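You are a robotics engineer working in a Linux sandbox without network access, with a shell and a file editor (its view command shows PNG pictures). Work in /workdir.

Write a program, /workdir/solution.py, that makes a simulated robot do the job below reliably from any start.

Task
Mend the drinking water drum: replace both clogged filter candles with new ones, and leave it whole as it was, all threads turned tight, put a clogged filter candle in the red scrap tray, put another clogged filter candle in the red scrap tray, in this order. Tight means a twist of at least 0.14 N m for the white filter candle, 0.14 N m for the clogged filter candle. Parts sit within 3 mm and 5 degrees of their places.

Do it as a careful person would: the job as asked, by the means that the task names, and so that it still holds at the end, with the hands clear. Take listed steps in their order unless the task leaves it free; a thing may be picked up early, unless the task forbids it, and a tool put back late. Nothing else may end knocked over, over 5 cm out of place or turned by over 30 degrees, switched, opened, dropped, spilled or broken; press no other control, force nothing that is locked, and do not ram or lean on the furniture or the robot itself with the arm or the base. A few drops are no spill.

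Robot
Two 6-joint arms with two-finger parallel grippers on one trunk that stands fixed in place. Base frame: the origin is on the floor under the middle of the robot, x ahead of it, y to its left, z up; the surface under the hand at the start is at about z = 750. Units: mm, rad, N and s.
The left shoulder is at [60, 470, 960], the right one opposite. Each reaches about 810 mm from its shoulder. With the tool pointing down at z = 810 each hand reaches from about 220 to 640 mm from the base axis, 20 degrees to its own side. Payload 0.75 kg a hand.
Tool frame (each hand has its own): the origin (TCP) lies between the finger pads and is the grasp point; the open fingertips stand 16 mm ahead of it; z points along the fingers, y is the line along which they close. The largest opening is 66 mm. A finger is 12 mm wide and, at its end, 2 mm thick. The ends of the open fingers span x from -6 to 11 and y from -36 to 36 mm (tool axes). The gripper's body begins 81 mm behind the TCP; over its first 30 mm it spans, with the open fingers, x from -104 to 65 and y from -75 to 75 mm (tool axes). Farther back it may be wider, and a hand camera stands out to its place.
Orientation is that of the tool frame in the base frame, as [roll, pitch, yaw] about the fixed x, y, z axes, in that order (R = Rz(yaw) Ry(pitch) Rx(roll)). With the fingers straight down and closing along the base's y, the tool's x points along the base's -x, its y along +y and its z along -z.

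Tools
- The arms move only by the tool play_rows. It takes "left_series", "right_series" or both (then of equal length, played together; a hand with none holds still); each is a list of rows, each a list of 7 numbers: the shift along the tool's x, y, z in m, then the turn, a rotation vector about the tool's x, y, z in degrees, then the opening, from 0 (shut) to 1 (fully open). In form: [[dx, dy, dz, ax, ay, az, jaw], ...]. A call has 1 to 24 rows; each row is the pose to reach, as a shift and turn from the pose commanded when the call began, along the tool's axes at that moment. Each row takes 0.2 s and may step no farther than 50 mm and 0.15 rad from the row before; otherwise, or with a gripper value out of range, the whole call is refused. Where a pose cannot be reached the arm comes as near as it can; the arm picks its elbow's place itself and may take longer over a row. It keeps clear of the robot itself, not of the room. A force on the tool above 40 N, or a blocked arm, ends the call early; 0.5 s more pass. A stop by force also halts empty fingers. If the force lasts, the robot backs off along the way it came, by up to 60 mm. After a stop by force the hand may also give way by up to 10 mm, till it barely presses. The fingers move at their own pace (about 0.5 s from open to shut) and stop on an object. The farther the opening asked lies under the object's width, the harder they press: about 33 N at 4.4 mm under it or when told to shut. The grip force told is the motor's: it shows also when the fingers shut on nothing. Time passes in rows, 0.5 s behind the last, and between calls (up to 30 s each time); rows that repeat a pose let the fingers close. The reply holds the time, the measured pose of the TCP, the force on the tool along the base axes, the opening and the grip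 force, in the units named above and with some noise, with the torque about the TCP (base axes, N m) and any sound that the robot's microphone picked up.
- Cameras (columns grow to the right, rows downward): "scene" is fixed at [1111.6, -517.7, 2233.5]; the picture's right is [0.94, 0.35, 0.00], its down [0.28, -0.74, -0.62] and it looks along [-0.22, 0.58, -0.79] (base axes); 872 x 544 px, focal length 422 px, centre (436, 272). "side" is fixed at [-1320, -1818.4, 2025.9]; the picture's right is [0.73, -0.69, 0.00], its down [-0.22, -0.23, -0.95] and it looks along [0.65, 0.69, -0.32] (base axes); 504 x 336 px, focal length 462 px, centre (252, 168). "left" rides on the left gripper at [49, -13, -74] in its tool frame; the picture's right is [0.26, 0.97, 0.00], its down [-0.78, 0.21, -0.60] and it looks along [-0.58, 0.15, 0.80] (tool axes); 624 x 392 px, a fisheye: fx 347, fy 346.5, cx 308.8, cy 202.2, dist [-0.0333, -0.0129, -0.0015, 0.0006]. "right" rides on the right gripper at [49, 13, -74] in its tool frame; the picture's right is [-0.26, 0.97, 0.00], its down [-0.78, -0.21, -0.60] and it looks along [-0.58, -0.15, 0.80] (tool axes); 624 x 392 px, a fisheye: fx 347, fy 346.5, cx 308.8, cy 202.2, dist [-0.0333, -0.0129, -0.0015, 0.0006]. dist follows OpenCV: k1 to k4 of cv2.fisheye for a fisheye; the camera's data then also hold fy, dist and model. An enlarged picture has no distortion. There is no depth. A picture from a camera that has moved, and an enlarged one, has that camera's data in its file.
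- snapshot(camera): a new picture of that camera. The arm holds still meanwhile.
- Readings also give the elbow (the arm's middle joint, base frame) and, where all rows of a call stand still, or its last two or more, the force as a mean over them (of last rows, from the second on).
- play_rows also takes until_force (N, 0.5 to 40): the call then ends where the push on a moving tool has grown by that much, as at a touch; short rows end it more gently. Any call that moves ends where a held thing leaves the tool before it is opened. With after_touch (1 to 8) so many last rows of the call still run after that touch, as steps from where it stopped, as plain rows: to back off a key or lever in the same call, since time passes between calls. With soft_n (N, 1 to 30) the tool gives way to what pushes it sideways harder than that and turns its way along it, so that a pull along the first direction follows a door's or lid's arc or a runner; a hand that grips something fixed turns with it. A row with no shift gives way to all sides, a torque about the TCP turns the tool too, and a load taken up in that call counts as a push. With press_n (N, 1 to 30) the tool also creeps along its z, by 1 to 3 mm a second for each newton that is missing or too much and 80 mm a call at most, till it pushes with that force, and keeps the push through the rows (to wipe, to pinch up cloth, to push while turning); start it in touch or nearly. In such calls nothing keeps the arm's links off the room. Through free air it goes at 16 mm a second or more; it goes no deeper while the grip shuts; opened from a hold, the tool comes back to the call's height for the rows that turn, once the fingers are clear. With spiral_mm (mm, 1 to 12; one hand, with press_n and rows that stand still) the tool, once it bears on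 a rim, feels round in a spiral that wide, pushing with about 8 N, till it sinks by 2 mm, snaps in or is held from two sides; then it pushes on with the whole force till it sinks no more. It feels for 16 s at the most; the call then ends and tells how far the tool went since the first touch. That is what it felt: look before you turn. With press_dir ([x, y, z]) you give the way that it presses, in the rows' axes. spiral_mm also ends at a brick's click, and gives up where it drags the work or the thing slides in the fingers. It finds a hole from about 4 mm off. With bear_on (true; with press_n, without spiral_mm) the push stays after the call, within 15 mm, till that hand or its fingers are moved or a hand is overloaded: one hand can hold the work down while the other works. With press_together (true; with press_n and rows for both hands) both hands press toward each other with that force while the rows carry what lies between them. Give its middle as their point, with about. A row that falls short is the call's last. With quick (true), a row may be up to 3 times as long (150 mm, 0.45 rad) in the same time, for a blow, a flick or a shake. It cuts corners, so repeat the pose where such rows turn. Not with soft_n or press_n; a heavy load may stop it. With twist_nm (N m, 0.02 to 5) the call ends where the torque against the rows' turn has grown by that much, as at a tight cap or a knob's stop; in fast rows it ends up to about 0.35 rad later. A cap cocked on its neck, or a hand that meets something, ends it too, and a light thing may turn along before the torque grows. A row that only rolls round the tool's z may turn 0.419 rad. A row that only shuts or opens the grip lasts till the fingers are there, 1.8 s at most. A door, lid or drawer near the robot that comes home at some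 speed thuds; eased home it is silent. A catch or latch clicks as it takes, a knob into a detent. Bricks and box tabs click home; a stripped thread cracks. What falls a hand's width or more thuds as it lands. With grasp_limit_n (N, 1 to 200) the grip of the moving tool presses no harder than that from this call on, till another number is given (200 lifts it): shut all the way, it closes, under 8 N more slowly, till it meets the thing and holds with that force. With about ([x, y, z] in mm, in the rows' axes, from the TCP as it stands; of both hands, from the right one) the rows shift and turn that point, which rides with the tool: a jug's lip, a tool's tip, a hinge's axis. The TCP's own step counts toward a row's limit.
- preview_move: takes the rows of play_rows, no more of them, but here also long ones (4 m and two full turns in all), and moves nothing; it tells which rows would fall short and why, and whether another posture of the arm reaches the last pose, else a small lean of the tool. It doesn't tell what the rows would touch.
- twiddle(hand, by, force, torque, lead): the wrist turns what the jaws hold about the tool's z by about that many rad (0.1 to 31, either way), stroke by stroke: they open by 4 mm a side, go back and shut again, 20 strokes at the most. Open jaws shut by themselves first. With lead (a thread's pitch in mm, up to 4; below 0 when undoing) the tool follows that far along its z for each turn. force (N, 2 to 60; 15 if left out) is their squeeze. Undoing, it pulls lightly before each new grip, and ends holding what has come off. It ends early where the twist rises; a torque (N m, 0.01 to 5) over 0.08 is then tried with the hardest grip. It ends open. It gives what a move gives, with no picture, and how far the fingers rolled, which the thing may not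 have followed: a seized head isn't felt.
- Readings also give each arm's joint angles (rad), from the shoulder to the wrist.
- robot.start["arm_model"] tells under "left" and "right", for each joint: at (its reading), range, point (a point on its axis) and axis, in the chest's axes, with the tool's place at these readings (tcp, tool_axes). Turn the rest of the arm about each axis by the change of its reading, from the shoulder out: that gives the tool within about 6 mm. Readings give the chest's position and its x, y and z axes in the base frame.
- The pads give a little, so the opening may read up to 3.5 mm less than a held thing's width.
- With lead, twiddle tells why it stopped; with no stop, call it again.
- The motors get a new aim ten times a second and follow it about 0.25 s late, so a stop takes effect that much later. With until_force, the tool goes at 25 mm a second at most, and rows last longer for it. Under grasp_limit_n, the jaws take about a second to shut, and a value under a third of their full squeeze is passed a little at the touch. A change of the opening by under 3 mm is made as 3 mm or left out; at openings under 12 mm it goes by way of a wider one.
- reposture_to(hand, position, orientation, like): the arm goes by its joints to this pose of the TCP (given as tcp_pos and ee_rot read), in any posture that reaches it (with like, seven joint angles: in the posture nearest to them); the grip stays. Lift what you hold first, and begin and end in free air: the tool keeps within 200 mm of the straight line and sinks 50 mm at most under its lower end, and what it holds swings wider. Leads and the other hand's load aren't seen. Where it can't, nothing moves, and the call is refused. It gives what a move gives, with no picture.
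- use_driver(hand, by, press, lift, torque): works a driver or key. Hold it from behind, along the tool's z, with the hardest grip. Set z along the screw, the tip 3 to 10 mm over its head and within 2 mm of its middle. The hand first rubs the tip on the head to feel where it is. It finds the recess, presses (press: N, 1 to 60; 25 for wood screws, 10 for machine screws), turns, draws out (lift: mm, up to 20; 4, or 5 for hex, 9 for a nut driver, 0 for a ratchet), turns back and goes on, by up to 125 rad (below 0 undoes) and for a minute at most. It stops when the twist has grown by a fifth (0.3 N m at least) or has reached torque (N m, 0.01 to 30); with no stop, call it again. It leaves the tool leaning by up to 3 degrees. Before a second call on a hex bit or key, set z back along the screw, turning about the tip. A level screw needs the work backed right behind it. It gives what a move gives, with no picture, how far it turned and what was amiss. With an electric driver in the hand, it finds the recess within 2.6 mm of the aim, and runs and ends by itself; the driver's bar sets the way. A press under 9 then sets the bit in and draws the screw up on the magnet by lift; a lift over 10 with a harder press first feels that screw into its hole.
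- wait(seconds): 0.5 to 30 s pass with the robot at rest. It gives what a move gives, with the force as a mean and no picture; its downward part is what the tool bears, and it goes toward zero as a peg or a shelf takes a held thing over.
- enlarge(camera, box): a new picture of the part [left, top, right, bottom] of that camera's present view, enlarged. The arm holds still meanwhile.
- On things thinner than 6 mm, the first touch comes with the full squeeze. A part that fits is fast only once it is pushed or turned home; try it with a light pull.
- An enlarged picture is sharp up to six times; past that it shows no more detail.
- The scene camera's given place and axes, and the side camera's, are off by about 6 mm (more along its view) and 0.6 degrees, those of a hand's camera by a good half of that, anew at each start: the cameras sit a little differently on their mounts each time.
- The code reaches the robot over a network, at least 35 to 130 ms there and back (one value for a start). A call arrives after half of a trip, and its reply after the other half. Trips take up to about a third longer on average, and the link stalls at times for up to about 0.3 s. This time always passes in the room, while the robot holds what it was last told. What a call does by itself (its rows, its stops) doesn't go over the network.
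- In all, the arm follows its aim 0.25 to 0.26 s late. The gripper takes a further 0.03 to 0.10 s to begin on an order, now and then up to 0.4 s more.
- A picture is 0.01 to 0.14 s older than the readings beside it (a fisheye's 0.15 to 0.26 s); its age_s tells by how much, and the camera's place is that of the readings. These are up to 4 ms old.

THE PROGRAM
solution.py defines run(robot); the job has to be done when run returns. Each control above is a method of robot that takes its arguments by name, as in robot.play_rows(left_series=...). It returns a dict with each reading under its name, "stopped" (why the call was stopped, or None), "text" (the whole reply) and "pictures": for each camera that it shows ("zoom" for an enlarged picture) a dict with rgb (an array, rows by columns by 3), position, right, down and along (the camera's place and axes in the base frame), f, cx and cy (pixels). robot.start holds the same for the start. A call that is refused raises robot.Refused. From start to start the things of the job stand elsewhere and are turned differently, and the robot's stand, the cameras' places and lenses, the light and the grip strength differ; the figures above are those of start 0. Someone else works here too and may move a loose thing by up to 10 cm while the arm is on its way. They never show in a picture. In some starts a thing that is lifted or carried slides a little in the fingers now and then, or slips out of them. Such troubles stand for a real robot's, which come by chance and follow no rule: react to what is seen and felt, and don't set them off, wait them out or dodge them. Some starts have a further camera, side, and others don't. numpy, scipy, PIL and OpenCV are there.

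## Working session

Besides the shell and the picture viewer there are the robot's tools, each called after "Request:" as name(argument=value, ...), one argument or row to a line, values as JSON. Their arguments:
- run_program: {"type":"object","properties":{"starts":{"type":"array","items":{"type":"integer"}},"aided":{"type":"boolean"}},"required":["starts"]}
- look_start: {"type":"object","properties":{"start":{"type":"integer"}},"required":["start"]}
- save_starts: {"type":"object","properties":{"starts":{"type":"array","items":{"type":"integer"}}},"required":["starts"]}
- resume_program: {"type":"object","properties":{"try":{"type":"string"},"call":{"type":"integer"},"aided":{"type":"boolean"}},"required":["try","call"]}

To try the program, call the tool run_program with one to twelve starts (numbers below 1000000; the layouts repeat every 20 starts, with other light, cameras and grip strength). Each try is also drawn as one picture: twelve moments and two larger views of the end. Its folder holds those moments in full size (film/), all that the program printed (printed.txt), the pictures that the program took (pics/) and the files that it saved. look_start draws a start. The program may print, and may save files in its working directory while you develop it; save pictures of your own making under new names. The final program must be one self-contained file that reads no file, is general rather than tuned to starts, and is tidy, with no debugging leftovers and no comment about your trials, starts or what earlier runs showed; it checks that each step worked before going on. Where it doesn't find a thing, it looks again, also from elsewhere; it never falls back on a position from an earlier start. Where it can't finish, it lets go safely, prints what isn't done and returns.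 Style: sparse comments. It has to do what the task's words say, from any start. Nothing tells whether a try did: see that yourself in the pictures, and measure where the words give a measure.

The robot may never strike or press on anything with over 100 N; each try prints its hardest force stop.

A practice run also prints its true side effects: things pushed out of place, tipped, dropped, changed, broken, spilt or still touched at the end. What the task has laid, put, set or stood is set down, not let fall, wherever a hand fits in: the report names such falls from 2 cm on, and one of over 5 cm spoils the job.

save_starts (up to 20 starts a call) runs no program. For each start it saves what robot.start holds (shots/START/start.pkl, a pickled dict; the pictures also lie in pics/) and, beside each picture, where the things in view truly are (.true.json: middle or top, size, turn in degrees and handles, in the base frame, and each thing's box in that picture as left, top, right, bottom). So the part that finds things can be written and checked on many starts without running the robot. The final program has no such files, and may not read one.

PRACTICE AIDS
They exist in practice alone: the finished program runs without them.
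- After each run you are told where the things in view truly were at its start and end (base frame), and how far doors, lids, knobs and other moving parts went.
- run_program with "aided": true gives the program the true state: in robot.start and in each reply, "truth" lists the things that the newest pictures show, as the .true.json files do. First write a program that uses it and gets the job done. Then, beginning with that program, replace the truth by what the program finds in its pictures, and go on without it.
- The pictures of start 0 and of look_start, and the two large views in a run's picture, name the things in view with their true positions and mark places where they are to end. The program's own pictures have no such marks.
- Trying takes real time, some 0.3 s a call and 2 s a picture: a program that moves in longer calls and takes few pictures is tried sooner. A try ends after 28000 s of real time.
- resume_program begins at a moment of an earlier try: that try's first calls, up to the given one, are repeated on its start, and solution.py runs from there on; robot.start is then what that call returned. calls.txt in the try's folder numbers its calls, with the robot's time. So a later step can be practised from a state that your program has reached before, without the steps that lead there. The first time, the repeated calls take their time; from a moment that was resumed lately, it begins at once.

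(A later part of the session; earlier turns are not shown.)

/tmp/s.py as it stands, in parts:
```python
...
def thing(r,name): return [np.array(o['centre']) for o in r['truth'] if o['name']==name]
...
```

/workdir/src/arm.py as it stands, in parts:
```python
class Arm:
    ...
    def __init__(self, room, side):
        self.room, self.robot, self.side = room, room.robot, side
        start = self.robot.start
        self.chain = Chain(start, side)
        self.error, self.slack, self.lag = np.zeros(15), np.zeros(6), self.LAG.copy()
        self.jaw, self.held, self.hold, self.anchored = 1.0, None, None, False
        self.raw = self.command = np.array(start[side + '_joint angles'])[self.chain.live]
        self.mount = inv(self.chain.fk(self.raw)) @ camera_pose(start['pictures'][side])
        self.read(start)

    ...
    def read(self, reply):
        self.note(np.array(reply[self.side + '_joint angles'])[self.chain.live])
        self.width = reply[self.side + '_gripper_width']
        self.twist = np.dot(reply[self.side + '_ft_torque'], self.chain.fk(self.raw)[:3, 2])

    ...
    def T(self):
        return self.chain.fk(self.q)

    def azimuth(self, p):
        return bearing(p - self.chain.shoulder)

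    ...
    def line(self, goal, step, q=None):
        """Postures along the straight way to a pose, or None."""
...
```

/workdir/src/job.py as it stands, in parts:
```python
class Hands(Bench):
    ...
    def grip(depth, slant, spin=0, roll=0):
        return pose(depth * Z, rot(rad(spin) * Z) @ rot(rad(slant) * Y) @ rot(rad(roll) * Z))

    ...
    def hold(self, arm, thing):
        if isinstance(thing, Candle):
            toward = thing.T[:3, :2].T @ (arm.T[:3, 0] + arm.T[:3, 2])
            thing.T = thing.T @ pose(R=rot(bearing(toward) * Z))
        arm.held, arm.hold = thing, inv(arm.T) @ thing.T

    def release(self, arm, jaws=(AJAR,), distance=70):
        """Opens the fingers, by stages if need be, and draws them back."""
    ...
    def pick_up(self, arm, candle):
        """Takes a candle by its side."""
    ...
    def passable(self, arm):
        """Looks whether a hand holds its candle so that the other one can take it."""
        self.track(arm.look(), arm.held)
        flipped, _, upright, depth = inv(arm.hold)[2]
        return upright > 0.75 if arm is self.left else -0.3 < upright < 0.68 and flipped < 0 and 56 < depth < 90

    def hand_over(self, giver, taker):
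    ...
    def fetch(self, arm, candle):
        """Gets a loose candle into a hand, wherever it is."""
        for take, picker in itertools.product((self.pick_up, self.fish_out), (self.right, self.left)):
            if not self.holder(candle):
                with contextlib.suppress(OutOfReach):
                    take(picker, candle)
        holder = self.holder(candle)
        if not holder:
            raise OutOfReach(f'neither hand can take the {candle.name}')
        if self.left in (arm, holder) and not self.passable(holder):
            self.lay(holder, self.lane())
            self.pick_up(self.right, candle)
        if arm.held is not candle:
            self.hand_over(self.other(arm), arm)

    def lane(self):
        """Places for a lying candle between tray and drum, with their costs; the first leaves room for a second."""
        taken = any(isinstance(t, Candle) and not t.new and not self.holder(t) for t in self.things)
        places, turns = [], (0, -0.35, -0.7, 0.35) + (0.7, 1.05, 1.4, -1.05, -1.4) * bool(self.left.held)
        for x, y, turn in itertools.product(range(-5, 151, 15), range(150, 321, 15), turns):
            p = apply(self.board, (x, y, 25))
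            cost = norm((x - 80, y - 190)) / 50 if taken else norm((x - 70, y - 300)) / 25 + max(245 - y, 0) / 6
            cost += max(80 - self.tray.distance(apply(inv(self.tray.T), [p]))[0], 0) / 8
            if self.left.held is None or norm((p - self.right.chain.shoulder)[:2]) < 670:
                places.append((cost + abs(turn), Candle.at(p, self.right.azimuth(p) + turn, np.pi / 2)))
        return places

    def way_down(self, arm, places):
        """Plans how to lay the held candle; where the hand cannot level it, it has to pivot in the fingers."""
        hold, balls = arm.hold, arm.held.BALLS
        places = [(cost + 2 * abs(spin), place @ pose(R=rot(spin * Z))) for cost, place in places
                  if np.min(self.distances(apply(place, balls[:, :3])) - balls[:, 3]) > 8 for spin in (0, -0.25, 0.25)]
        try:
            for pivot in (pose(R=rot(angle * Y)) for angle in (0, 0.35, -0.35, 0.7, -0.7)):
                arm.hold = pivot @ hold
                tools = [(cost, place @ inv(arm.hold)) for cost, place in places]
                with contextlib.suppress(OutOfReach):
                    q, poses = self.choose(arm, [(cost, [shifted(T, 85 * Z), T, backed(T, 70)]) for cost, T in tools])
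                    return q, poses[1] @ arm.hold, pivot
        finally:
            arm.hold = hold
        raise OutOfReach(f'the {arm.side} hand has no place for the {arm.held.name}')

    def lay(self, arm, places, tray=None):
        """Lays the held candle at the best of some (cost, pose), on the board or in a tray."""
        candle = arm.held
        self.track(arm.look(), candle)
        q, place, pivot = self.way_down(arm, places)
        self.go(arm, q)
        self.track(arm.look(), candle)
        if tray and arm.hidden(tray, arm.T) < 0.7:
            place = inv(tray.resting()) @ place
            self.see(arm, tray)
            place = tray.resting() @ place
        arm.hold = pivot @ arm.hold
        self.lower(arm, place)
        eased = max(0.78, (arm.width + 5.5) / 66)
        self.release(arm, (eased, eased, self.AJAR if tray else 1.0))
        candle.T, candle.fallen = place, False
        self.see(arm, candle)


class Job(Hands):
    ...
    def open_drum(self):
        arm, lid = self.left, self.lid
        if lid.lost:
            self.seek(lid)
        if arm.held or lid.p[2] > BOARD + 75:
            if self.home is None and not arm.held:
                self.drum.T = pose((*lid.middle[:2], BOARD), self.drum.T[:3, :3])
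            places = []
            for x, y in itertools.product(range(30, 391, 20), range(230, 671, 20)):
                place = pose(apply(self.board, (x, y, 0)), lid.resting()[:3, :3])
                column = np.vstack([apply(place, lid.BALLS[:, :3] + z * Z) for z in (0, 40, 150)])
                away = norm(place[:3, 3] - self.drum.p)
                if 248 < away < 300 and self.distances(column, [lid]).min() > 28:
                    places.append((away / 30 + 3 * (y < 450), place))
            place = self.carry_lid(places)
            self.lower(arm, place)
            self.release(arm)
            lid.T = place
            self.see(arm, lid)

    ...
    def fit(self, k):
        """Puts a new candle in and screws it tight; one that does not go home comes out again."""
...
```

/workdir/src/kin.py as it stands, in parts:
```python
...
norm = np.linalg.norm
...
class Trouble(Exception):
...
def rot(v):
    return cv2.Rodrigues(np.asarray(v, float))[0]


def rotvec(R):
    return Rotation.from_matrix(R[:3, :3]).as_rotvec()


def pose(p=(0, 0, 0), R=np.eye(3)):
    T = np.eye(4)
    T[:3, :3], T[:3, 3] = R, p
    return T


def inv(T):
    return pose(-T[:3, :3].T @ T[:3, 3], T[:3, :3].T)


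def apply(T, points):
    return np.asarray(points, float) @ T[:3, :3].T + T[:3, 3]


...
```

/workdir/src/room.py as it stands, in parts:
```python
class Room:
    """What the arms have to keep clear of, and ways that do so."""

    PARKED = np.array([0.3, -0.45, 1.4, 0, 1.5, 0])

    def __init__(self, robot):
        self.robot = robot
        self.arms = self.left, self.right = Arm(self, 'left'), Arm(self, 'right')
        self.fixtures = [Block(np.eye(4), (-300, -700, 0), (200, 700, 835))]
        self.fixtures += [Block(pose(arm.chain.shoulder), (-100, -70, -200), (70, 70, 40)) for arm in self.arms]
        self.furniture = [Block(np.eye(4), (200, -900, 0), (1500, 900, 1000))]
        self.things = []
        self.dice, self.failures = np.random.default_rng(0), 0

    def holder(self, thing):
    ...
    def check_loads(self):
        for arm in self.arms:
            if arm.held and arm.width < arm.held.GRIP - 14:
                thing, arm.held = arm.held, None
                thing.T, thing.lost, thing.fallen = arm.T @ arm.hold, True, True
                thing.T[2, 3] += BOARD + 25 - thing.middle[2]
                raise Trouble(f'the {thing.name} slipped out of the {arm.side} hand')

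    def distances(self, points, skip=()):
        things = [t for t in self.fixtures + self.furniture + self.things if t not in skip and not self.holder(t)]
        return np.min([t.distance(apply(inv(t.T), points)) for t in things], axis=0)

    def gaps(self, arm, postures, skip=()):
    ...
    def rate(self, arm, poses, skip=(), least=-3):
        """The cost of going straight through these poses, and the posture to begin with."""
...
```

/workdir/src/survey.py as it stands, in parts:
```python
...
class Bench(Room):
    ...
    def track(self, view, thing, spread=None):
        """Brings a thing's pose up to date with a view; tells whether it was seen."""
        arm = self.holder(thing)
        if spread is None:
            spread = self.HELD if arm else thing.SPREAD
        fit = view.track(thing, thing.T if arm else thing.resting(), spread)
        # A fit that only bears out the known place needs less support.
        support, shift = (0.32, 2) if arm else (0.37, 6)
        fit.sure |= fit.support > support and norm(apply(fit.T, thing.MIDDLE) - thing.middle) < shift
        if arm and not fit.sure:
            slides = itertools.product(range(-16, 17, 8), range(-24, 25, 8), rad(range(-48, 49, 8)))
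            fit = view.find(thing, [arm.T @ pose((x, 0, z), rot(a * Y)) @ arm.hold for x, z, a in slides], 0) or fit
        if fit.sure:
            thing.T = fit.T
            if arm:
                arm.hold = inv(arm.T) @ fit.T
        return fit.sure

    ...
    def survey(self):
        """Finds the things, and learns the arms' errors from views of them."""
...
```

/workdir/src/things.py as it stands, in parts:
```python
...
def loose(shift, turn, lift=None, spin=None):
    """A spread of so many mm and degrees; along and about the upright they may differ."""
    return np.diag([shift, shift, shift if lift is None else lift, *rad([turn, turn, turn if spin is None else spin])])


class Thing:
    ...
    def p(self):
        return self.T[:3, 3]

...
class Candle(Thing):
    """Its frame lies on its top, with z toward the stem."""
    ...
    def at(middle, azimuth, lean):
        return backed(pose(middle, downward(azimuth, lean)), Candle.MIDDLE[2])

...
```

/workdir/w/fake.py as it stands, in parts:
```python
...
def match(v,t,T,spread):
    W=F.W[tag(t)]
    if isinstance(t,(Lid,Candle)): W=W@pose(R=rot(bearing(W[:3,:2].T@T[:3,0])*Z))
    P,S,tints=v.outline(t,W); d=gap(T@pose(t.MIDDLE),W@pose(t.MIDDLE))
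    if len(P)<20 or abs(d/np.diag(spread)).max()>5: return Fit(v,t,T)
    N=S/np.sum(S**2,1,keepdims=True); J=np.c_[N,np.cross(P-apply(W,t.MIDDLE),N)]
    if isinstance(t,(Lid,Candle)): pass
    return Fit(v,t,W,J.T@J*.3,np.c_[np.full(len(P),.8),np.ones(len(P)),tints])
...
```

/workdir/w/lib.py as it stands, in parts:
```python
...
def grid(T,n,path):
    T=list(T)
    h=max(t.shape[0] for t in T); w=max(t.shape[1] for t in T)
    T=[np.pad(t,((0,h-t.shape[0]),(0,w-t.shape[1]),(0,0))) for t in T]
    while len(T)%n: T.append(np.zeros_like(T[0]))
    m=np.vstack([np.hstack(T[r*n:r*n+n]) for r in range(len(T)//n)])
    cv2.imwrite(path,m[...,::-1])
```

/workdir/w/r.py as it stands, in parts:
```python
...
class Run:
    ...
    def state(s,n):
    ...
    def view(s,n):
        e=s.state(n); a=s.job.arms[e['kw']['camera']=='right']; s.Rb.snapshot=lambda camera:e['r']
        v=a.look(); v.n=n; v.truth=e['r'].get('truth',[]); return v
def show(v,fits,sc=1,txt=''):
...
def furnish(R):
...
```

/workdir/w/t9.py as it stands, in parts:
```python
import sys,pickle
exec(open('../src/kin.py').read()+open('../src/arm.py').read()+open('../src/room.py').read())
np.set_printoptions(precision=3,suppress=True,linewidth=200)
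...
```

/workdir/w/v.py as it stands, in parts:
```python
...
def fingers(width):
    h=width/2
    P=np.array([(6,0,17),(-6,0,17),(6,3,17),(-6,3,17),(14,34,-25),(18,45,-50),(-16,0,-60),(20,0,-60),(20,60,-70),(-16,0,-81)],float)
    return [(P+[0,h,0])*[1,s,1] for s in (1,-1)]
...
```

View /workdir/w/o.png

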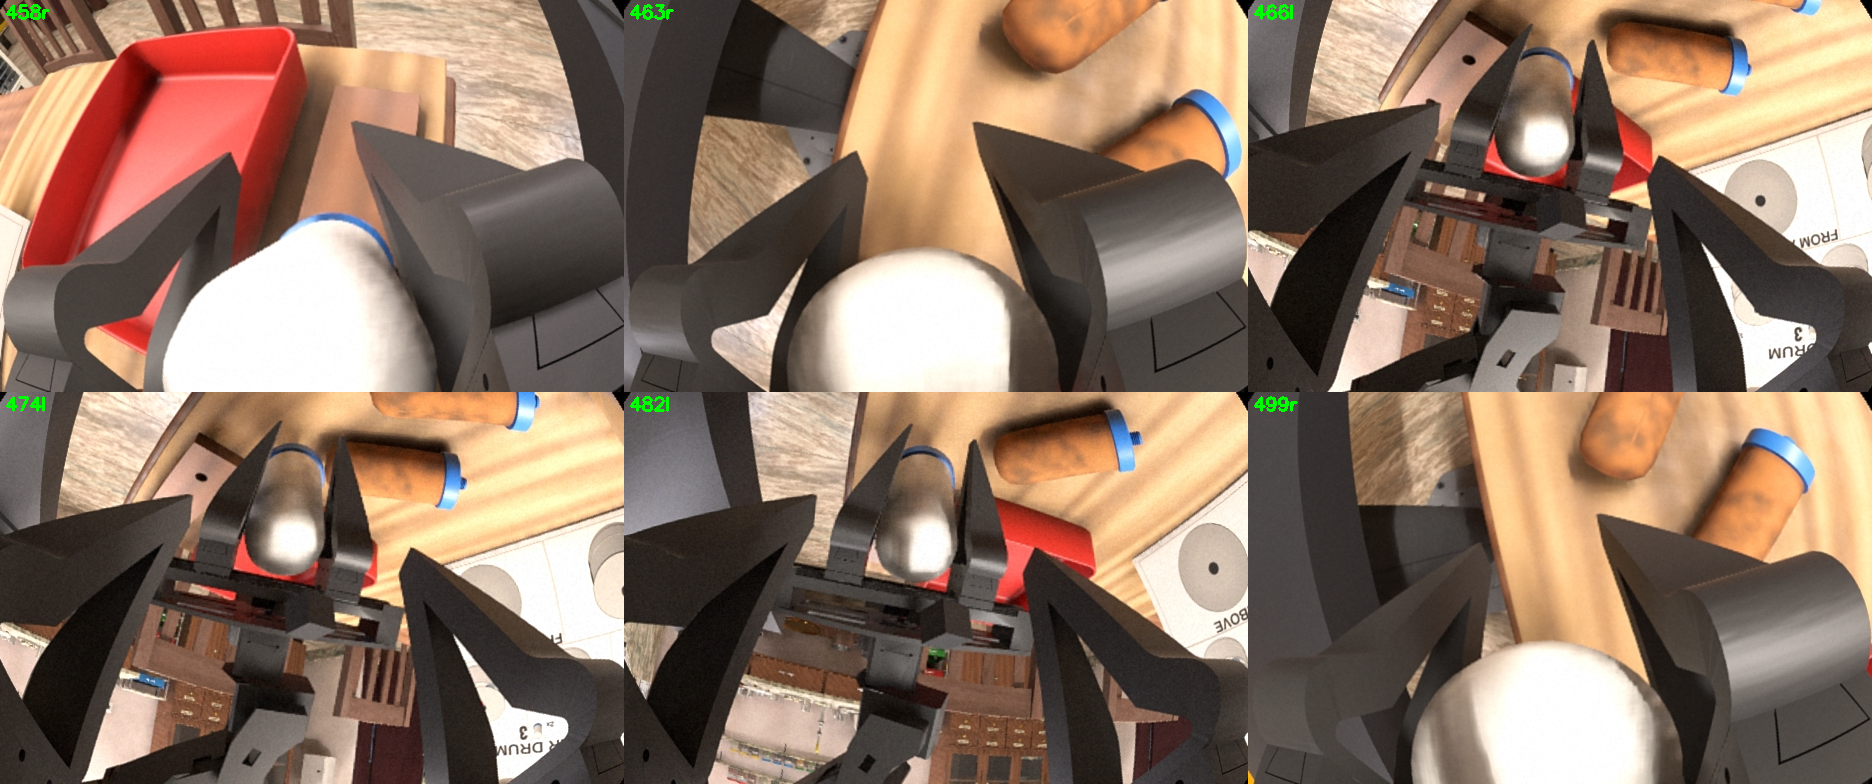

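```bash
cd /workdir; python3 - <<'E'
import re
def sub(f,a,b):
    s=open(f).read(); assert s.count(a)==1,(f,a,s.count(a)); open(f,'w').write(s.replace(a,b))
sub('src/room.py','''    PARKED = np.array([0.3, -0.45, 1.4, 0, 1.5, 0])
''','''    PARKED = np.array([0.3, -0.45, 1.4, 0, 1.5, 0])
    # How a candle sits that has slid from the pads into the hollow of the fingers.
    SUNK = pose((7, 0, -73), rot(-0.63 * Y))
''')
sub('src/room.py','''            if arm.held and arm.width < arm.held.GRIP - 14:
''','''            if arm.held and arm.width < 17:
''')
sub('src/room.py','''                raise Trouble(f'the {thing.name} slipped out of the {arm.side} hand')
''','''                raise Trouble(f'the {thing.name} slipped out of the {arm.side} hand')
        arm = self.right
        if arm.held and arm.width < Candle.GRIP - 5 and not arm.sunk:
            arm.hold, arm.sunk = self.SUNK, True
            raise Trouble(f'the {arm.held.name} has slid deep between the fingers')
''')
sub('src/arm.py','''        self.jaw, self.held, self.hold, self.anchored = 1.0, None, None, False
''','''        self.jaw, self.held, self.hold, self.sunk, self.anchored = 1.0, None, None, False, False
''')
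sub('src/job.py','''        arm.held, arm.hold = thing, inv(arm.T) @ thing.T
''','''        arm.held, arm.hold, arm.sunk = thing, inv(arm.T) @ thing.T, False
''')
sub('src/job.py','''        return upright > 0.75 if arm is self.left else -0.3 < upright < 0.68 and flipped < 0 and 56 < depth < 90
''','''        if arm is self.left:
            return upright > 0.75
        return -0.3 < upright < 0.68 and flipped < 0 and 56 < depth < 90 and not arm.sunk
''')
sub('src/job.py','''        """Plans how to lay the held candle; where the hand cannot level it, it has to pivot in the fingers."""
        hold, balls = arm.hold, arm.held.BALLS
''','''        """Plans how to lay the held candle; where the hand cannot level it, it has to tip as it lands."""
        hold, balls = arm.hold, arm.held.BALLS
        hinge = pose(apply(hold, Candle.COLLAR[1][0] * Z) * arm.sunk)
''')
sub('src/job.py','''            for pivot in (pose(R=rot(angle * Y)) for angle in (0, 0.35, -0.35, 0.7, -0.7)):
                arm.hold = pivot @ hold
''','''            for angle in sorted(np.linspace(-0.92, 0.92, 9), key=abs):
                pivot = hinge @ pose(R=rot(angle * Y)) @ inv(hinge)
                arm.hold = pivot @ hold
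''')
sub('src/job.py','''        eased = max(0.78, (arm.width + 5.5) / 66)
        self.release(arm, (eased, eased, self.AJAR if tray else 1.0))
''','''        eased = max(0.78, (arm.width + 5.5) / 66)
        self.release(arm, (0.64, 0.7) * arm.sunk + (eased, eased, self.AJAR if tray else 1.0))
''')
sub('src/survey.py','''        support, shift = (0.32, 2) if arm else (0.37, 6)
        fit.sure |= fit.support > support and norm(apply(fit.T, thing.MIDDLE) - thing.middle) < shift
''','''        support, shift = (0.32, 2) if arm else (0.37, 6)
        fit.sure |= fit.support > support + 0.03 * max(norm(apply(fit.T, thing.MIDDLE) - thing.middle) - shift, 0)
''')
E
cd w; cat > t81.py <<'E'
from r import *
ims=[]
for name,ns in (('026_start104',(458,463,467+1,499)),('026_start110',(217,220,229,238))):
    R=Run(name); J=R.job
    for n in ns:
        e=R.state(n)
        if 'camera' not in e['kw']: continue
        J.right.hold=J.SUNK; v=R.view(n); J.right.hold=J.SUNK; J.right.held.T=J.right.T@J.SUNK
        t0=time.time(); ok=J.track(v,J.right.held); H=J.right.hold
        f=v.match(J.right.held,J.right.held.T,loose(.1,.1))
        print(name,n,ok,H[:3,3],H[:3,2],round(f.support,2),len(f.hits),round(time.time()-t0,1)); ims.append(show(v,[f],1))
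grid(ims,3,'o.png')
E
python3 t81.py
cat > t82.py <<'E'
from r import *
for name in sys.argv[1:]:
    R=Run(name); J=furnish(R); J.park=lambda arm:None
    firsts=[e['n'] for i,e in enumerate(R.LOG) if 'pick_up' in e['who'] and 'fit' in e['who'] and e['arms']['right']['held']]
    for n in firsts[:2]:
        R.state(n); arm=J.right; c=arm.held; out=[]; arm.width=36.5
        for top,sl in (((7,0,-73),.63),((12,0,-57),.94),((4,0,-75),.5)):
            arm.hold=pose(top,rot(-sl*Y)); arm.sunk=True; t0=time.time()
            try:
                q,place,pivot=J.way_down(arm,J.lane()); a=rotvec(pivot)[1]; dt=time.time()-t0
                room=min(norm(t.middle-apply(place,60*Z)) for t in J.things if isinstance(t,Candle) and t is not c)
                arm.held=None; T0=c.T; c.T=place
                J.close_on=lambda *a:1/0
                try: J.pick_up(J.right,c)
                except ZeroDivisionError: ok=''
                except OutOfReach: ok='!R'
                arm.held=c; c.T=T0
                out.append(f'{a:+.2f}{ok} {apply(inv(J.board)@place,60*Z)[:2].round()} d{room:.0f} {dt:.0f}s')
            except OutOfReach: out.append('XX')
        print(name,n,J.drum.p[:2].round(),' '.join(f'{o:36}' for o in out),flush=True)
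E
(timeout 560 python3 t82.py 026_start100 026_start101 026_start102 026_start105 026_start106 026_start107 > /tmp/a.txt 2>&1 &); timeout 560 python3 t82.py 026_start111 022_start70 022_start72 022_start75 022_start79 > /tmp/b.txt 2>&1; sleep 20; cat /tmp/a.txt /tmp/b.txt
```

```text
026_start104 458 True [  9.36   1.98 -69.07] [-0.6  -0.04  0.8 ] 0.68 49 0.2
026_start104 463 False [  7.   0. -73.] [-0.59  0.    0.81] 0.02 48 5.8
026_start104 468 False [  7.   0. -73.] [-0.59  0.    0.81] 0.02 48 4.4
026_start104 499 True [ 11.81   2.43 -65.9 ] [-0.74 -0.08  0.67] 0.48 32 0.2
026_start110 217 True [  6.45   2.13 -70.88] [-0.57 -0.02  0.82] 0.82 58 0.1
026_start110 220 True [  6.36   1.36 -71.01] [-0.57 -0.01  0.82] 0.83 57 0.1
026_start110 229 True [  6.48   1.09 -71.1 ] [-0.58 -0.01  0.82] 0.8 56 0.1
026_start110 238 True [  7.03   1.69 -71.13] [-0.58 -0.02  0.81] 0.79 57 0.1
026_start100 192 [429. 249.] -0.46 [ 85. 195.] d97 13s            -0.46 [ 85. 195.] d97 11s            -0.46 [130. 195.] d112 11s          
026_start100 440 [424. 250.] -0.46 [ -5. 180.] d105 2s            -0.46 [ -5. 165.] d109 2s            -0.46 [ -5. 180.] d105 2s           
026_start101 194 [429. 151.] -0.46 [ 85. 195.] d105 16s           -0.46 [ 85. 195.] d105 14s           -0.46 [ 85. 195.] d105 11s          
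026_start101 439 [423. 152.] -0.46!R [ -5. 180.] d93 1s           -0.46!R [ -5. 180.] d93 1s           -0.46!R [ -5. 180.] d93 1s          
026_start102 184 [523. 252.] -0.46 [100. 195.] d87 11s            -0.46 [ 85. 195.] d77 13s            -0.46 [115. 210.] d89 12s           
026_start102 436 [518. 249.] -0.46 [ -5. 315.] d73 1s             -0.46 [ -5. 315.] d73 1s             -0.46 [ -5. 315.] d73 1s            
026_start105 191 [470. 358.] -0.46 [ 70. 195.] d88 14s            -0.46 [ 25. 180.] d68 13s            -0.46 [ 85. 195.] d101 12s          
026_start105 448 [456. 361.] XX                                   XX                                   -0.46!R [145. 180.] d86 2s          
026_start106 179 [423. 202.] -0.46 [ 85. 195.] d106 15s           -0.46 [ 85. 195.] d106 18s           -0.46 [ 85. 195.] d106 13s          
026_start106 438 [421. 202.] -0.46!R [ -5. 315.] d78 1s           -0.46!R [ -5. 315.] d78 1s           -0.46!R [ -5. 315.] d78 1s          
026_start111 176 [483. 205.] -0.46 [ 85. 195.] d103 17s           -0.46 [ 85. 195.] d103 15s           -0.46 [115. 195.] d110 13s          
026_start111 432 [484. 209.] -0.46!R [ -5. 180.] d92 1s           -0.46!R [ -5. 180.] d92 1s           -0.46 [ -5. 315.] d82 1s            
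022_start70 213 [499. 175.] -0.46 [ 85. 195.] d112 15s           -0.46 [ 85. 195.] d112 16s           -0.46 [ 85. 195.] d112 15s          
022_start70 502 [528. 153.] -0.46!R [ -5. 315.] d73 1s           -0.46!R [ -5. 195.] d91 1s           -0.46 [ -5. 195.] d91 1s            
022_start72 184 [527. 308.] -0.46 [ 70. 195.] d96 17s            -0.46!R [ 10. 180.] d78 14s          -0.46 [ 85. 210.] d100 12s          
022_start72 422 [524. 309.] XX                                   XX                                   -0.46!R [145. 180.] d74 1s          
022_start75 206 [481. 143.] -0.46 [ 85. 195.] d107 17s           -0.46 [ 85. 195.] d107 14s           -0.46 [ 85. 195.] d107 12s          
022_start75 473 [477. 139.] -0.46 [145. 270.] d80 1s             -0.46 [145. 270.] d80 1s             -0.46 [145. 270.] d80 1s            
022_start79 177 [539. 346.] -0.46!R [ 70. 195.] d86 8s           -0.46!R [ -5. 150.] d93 5s           -0.46!R [ 70. 195.] d86 6s          
022_start79 416 [541. 338.] XX                                   XX                                   XX                                  
```

View /workdir/w/o.png

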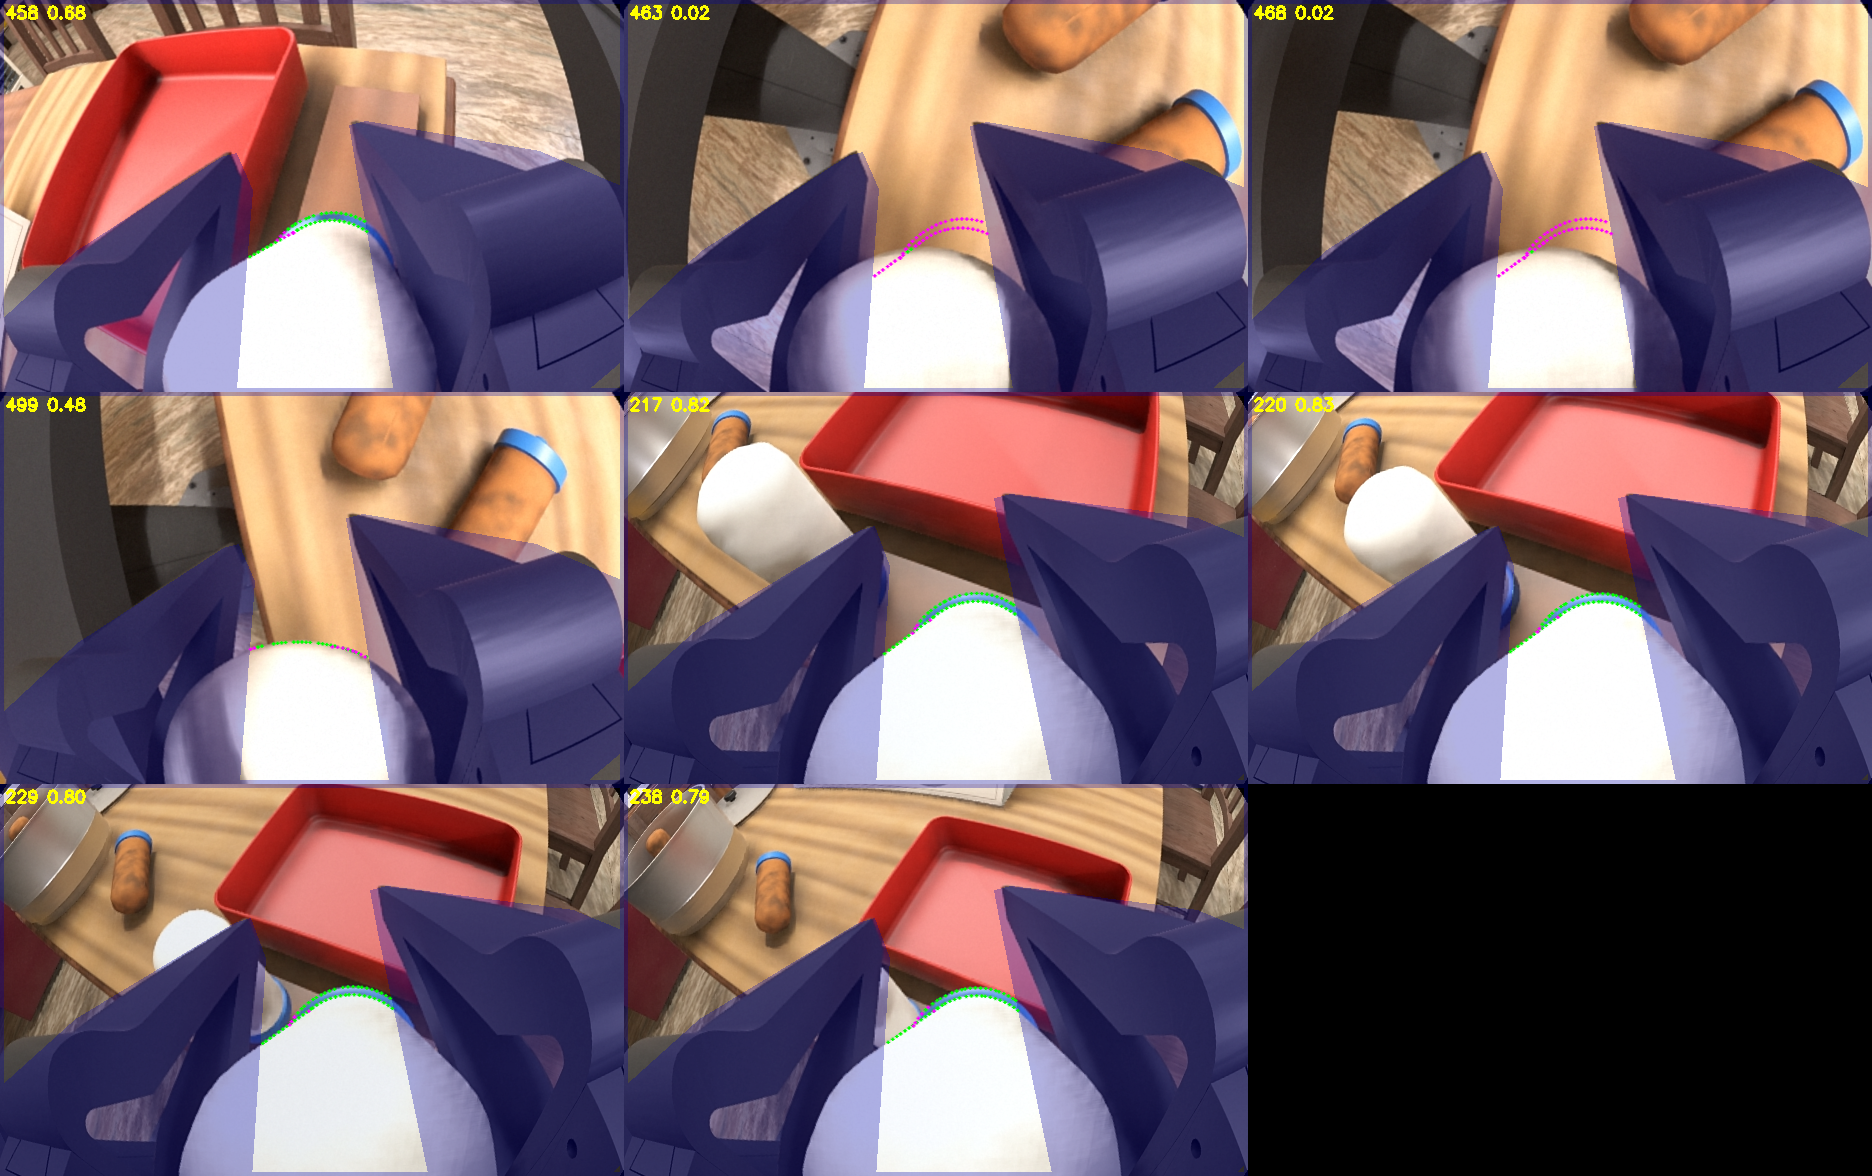

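```bash
cd /workdir; python3 - <<'E'
def sub(f,a,b):
    s=open(f).read(); assert s.count(a)==1,(f,a,s.count(a)); open(f,'w').write(s.replace(a,b))
sub('src/room.py','pose((7, 0, -73), rot(-0.63 * Y))','pose((7, 0, -70), rot(-0.63 * Y))')
sub('src/job.py','''            self.lay(holder, self.lane())
            self.pick_up(self.right, candle)
''','''            self.lay(holder, self.stopovers(holder))
            self.pick_up(self.right, candle)
''')
sub('src/job.py','''        places, turns = [], (0, -0.35, -0.7, 0.35) + (0.7, 1.05, 1.4, -1.05, -1.4) * bool(self.left.held)
        for x, y, turn in itertools.product(range(-5, 151, 15), range(150, 321, 15), turns):
''','''        places = []
        for x, y, turn in itertools.product(range(-5, 151, 15), range(150, 321, 15), (0, -0.35, -0.7, 0.35)):
''')
sub('src/job.py','''            if self.left.held is None or norm((p - self.right.chain.shoulder)[:2]) < 670:
                places.append((cost + abs(turn), Candle.at(p, self.right.azimuth(p) + turn, np.pi / 2)))
        return places
''','''            places.append((cost + abs(turn), Candle.at(p, self.right.azimuth(p) + turn, np.pi / 2)))
        return places

    def stopovers(self, arm):
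        """Places for a badly held candle from which the right hand can take it anew, with their costs."""
        candle, arm.held, places = arm.held, None, []
        for x, y, turn in itertools.product(range(-10, 351, 15), range(-85, 351, 15), np.linspace(-1.4, 1.4, 9)):
            p = apply(self.board, (x, y, 25))
            place = Candle.at(p, self.right.azimuth(p) + turn, np.pi / 2)
            if self.has_room(place, [candle]):
                cost = self.rate(self.right, [place @ self.grip(70, 66)], [candle, self.left])[0]
                places += [(cost + abs(turn) + max(30 - x, 0) / 20, place)] * bool(cost < np.inf)
        arm.held = candle
        return places

    def has_room(self, place, skip=()):
        return np.min(self.distances(apply(place, Candle.BALLS[:, :3]), skip) - Candle.BALLS[:, 3]) > 8
''')
sub('src/job.py','''        hold, balls = arm.hold, arm.held.BALLS
''','''        hold = arm.hold
''')
sub('src/job.py','''        places = [(cost + 2 * abs(spin), place @ pose(R=rot(spin * Z))) for cost, place in places
                  if np.min(self.distances(apply(place, balls[:, :3])) - balls[:, 3]) > 8 for spin in (0, -0.25, 0.25)]
''','''        places = [(cost + 2 * abs(spin), place @ pose(R=rot(spin * Z)))
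                  for cost, place in places if self.has_room(place) for spin in (0, -0.25, 0.25)]
''')
E
cd w; sed -i 's/J.way_down(arm,J.lane())/J.way_down(arm,(PL:=J.stopovers(arm)))/; s/d{room:.0f}/n{len(PL)} d{room:.0f}/; s/,((4,0,-75),.5))/)/; s/(7,0,-73)/(7,0,-70)/; s/:36/:44/' t82.py
(timeout 570 python3 t82.py 026_start105 026_start101 026_start102 026_start106  > /tmp/a.txt 2>&1 &); timeout 570 python3 t82.py 022_start79 022_start72 022_start70 026_start107  > /tmp/b.txt 2>&1; cat /tmp/a.txt /tmp/b.txt
```

```text
026_start105 191 [470. 358.] -0.46 [140.  20.] n182 d150 27s              -0.46 [140.  35.] n182 d148 26s             
026_start105 448 [456. 361.] -0.46 [140.  20.] n140 d180 20s              -0.46 [140.  35.] n140 d167 22s             
026_start101 194 [429. 151.] -0.46 [230. 230.] n1218 d171 115s            -0.46 [335. -85.] n1218 d362 116s           
026_start101 439 [423. 152.] -0.46 [230. 230.] n747 d147 90s              -0.46 [230. 215.] n747 d145 91s             
022_start79 177 [539. 346.] -0.46 [155.   5.] n115 d167 22s              -0.46 [140. -10.] n115 d157 23s             
022_start79 416 [541. 338.] -0.46 [155.   5.] n103 d203 25s              -0.46 [140. -10.] n103 d209 27s             
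022_start72 184 [527. 308.] -0.46 [155.  20.] n182 d164 30s              -0.46 [140.   5.] n182 d153 24s             
022_start72 422 [524. 309.] -0.46 [155.  20.] n123 d194 24s              -0.46 [140.  35.] n123 d174 19s             
022_start70 213 [499. 175.] -0.46 [140. 215.] n545 d116 55s              -0.46 [125. 215.] n545 d107 58s             
022_start70 502 [528. 153.] -0.46 [155.   5.] n160 d200 35s              -0.46 [140.  35.] n160 d167 34s             
026_start107 179 [416. 359.] -0.46 [140.  20.] n242 d150 41s              -0.46 [155.  35.] n242 d162 45s             
026_start107 420 [405. 364.] -0.46 [140.  20.] n187 d184 38s              -0.46 [140.  35.] n187 d170 37s             
```

```bash
cd /workdir/w; cat > t83.py <<'E'
from r import *
ims=[]
for name in sys.argv[1:]:
    R=Run(name); J=furnish(R); J.park=lambda arm:None
    firsts=[e['n'] for i,e in enumerate(R.LOG) if 'pick_up' in e['who'] and 'fit' in e['who'] and e['arms']['right']['held']]
    for n in firsts[:2]:
        R.state(n); arm=J.right; c=arm.held; arm.width=36.5; arm.hold=J.SUNK; arm.sunk=True; t0=time.time()
        PL=J.stopovers(arm); dt=time.time()-t0
        out=[(k,p) for k,p in PL if not (abs(apply(inv(J.tray.T)@p,60*Z))[:2]<J.tray.HALF).all()]
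        out.sort(key=lambda o:o[0])
        print(name,n,J.drum.p[:2].round(),len(PL),len(out),f'{dt:.0f}s',[(round(float(k),1),*apply(inv(J.board)@p,60*Z)[:2].round().tolist()) for k,p in out[:3]],flush=True)
        im=np.full((480,480,3),255,np.uint8); px=lambda p:tuple(np.rint([(500-apply(inv(J.board),p)[1])*.7,(450-apply(inv(J.board),p)[0])*.7]).astype(int))
        cv2.rectangle(im,px(apply(J.board,(-50,-145,0))),px(apply(J.board,(510,725,0))),(0,0,0))
        cv2.circle(im,px(J.drum.p),int(113*.7),(90,90,90),2)
        cv2.polylines(im,[np.array([px(apply(J.tray.T,(a*84,b*108,0))) for a,b in((1,1),(1,-1),(-1,-1),(-1,1))])],True,(255,0,0),2)
        for t in J.things:
            if isinstance(t,Candle) and t is not c: cv2.line(im,px(apply(t.T,22*Z)),px(apply(t.T,100*Z)),(200,120,0),33)
        for k,p in out[::-1]: cv2.line(im,px(apply(p,45*Z)),px(apply(p,75*Z)),(0,int(max(0,255-k*25)),0),1)
        cv2.putText(im,f'{name} {n}',(5,18),0,.5,(0,0,255)); ims.append(im)
grid(ims,4,'o.png')
E
timeout 580 python3 t83.py 026_start105 022_start79 022_start72 022_start70 026_start107 026_start102
```

```text
026_start105 191 [470. 358.] 182 47 15s [(3.4, 50.0, 170.0), (3.8, 80.0, 185.0), (3.9, 35.0, 170.0)]
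026_start105 448 [456. 361.] 140 4 13s [(4.7, 290.0, -85.0), (5.3, 290.0, -85.0), (5.4, 290.0, -70.0)]
022_start79 177 [539. 346.] 115 12 15s [(6.0, 50.0, 170.0), (6.5, 35.0, 155.0), (7.3, 50.0, 155.0)]
022_start79 416 [541. 338.] 103 0 13s []
022_start72 184 [527. 308.] 182 59 13s [(2.7, 65.0, 185.0), (3.0, 50.0, 185.0), (3.2, 65.0, 185.0)]
022_start72 422 [524. 309.] 123 0 12s []
022_start70 213 [499. 175.] 545 410 14s [(2.0, 140.0, 200.0), (2.0, 125.0, 215.0), (2.0, 125.0, 200.0)]
022_start70 502 [528. 153.] 160 23 12s [(4.4, 200.0, 185.0), (4.5, 200.0, 200.0), (5.3, 185.0, 185.0)]
026_start107 179 [416. 359.] 242 118 13s [(2.4, 95.0, 185.0), (2.7, 110.0, 185.0), (2.7, 305.0, -85.0)]
026_start107 420 [405. 364.] 187 63 12s [(2.6, 305.0, -85.0), (2.7, 320.0, -85.0), (2.7, 305.0, -85.0)]
026_start102 184 [523. 252.] 214 84 12s [(2.5, 110.0, 185.0), (2.7, 110.0, 200.0), (2.7, 95.0, 185.0)]
026_start102 436 [518. 249.] 136 6 14s [(7.2, -10.0, 155.0), (7.6, -10.0, 320.0), (7.8, -10.0, 320.0)]
```

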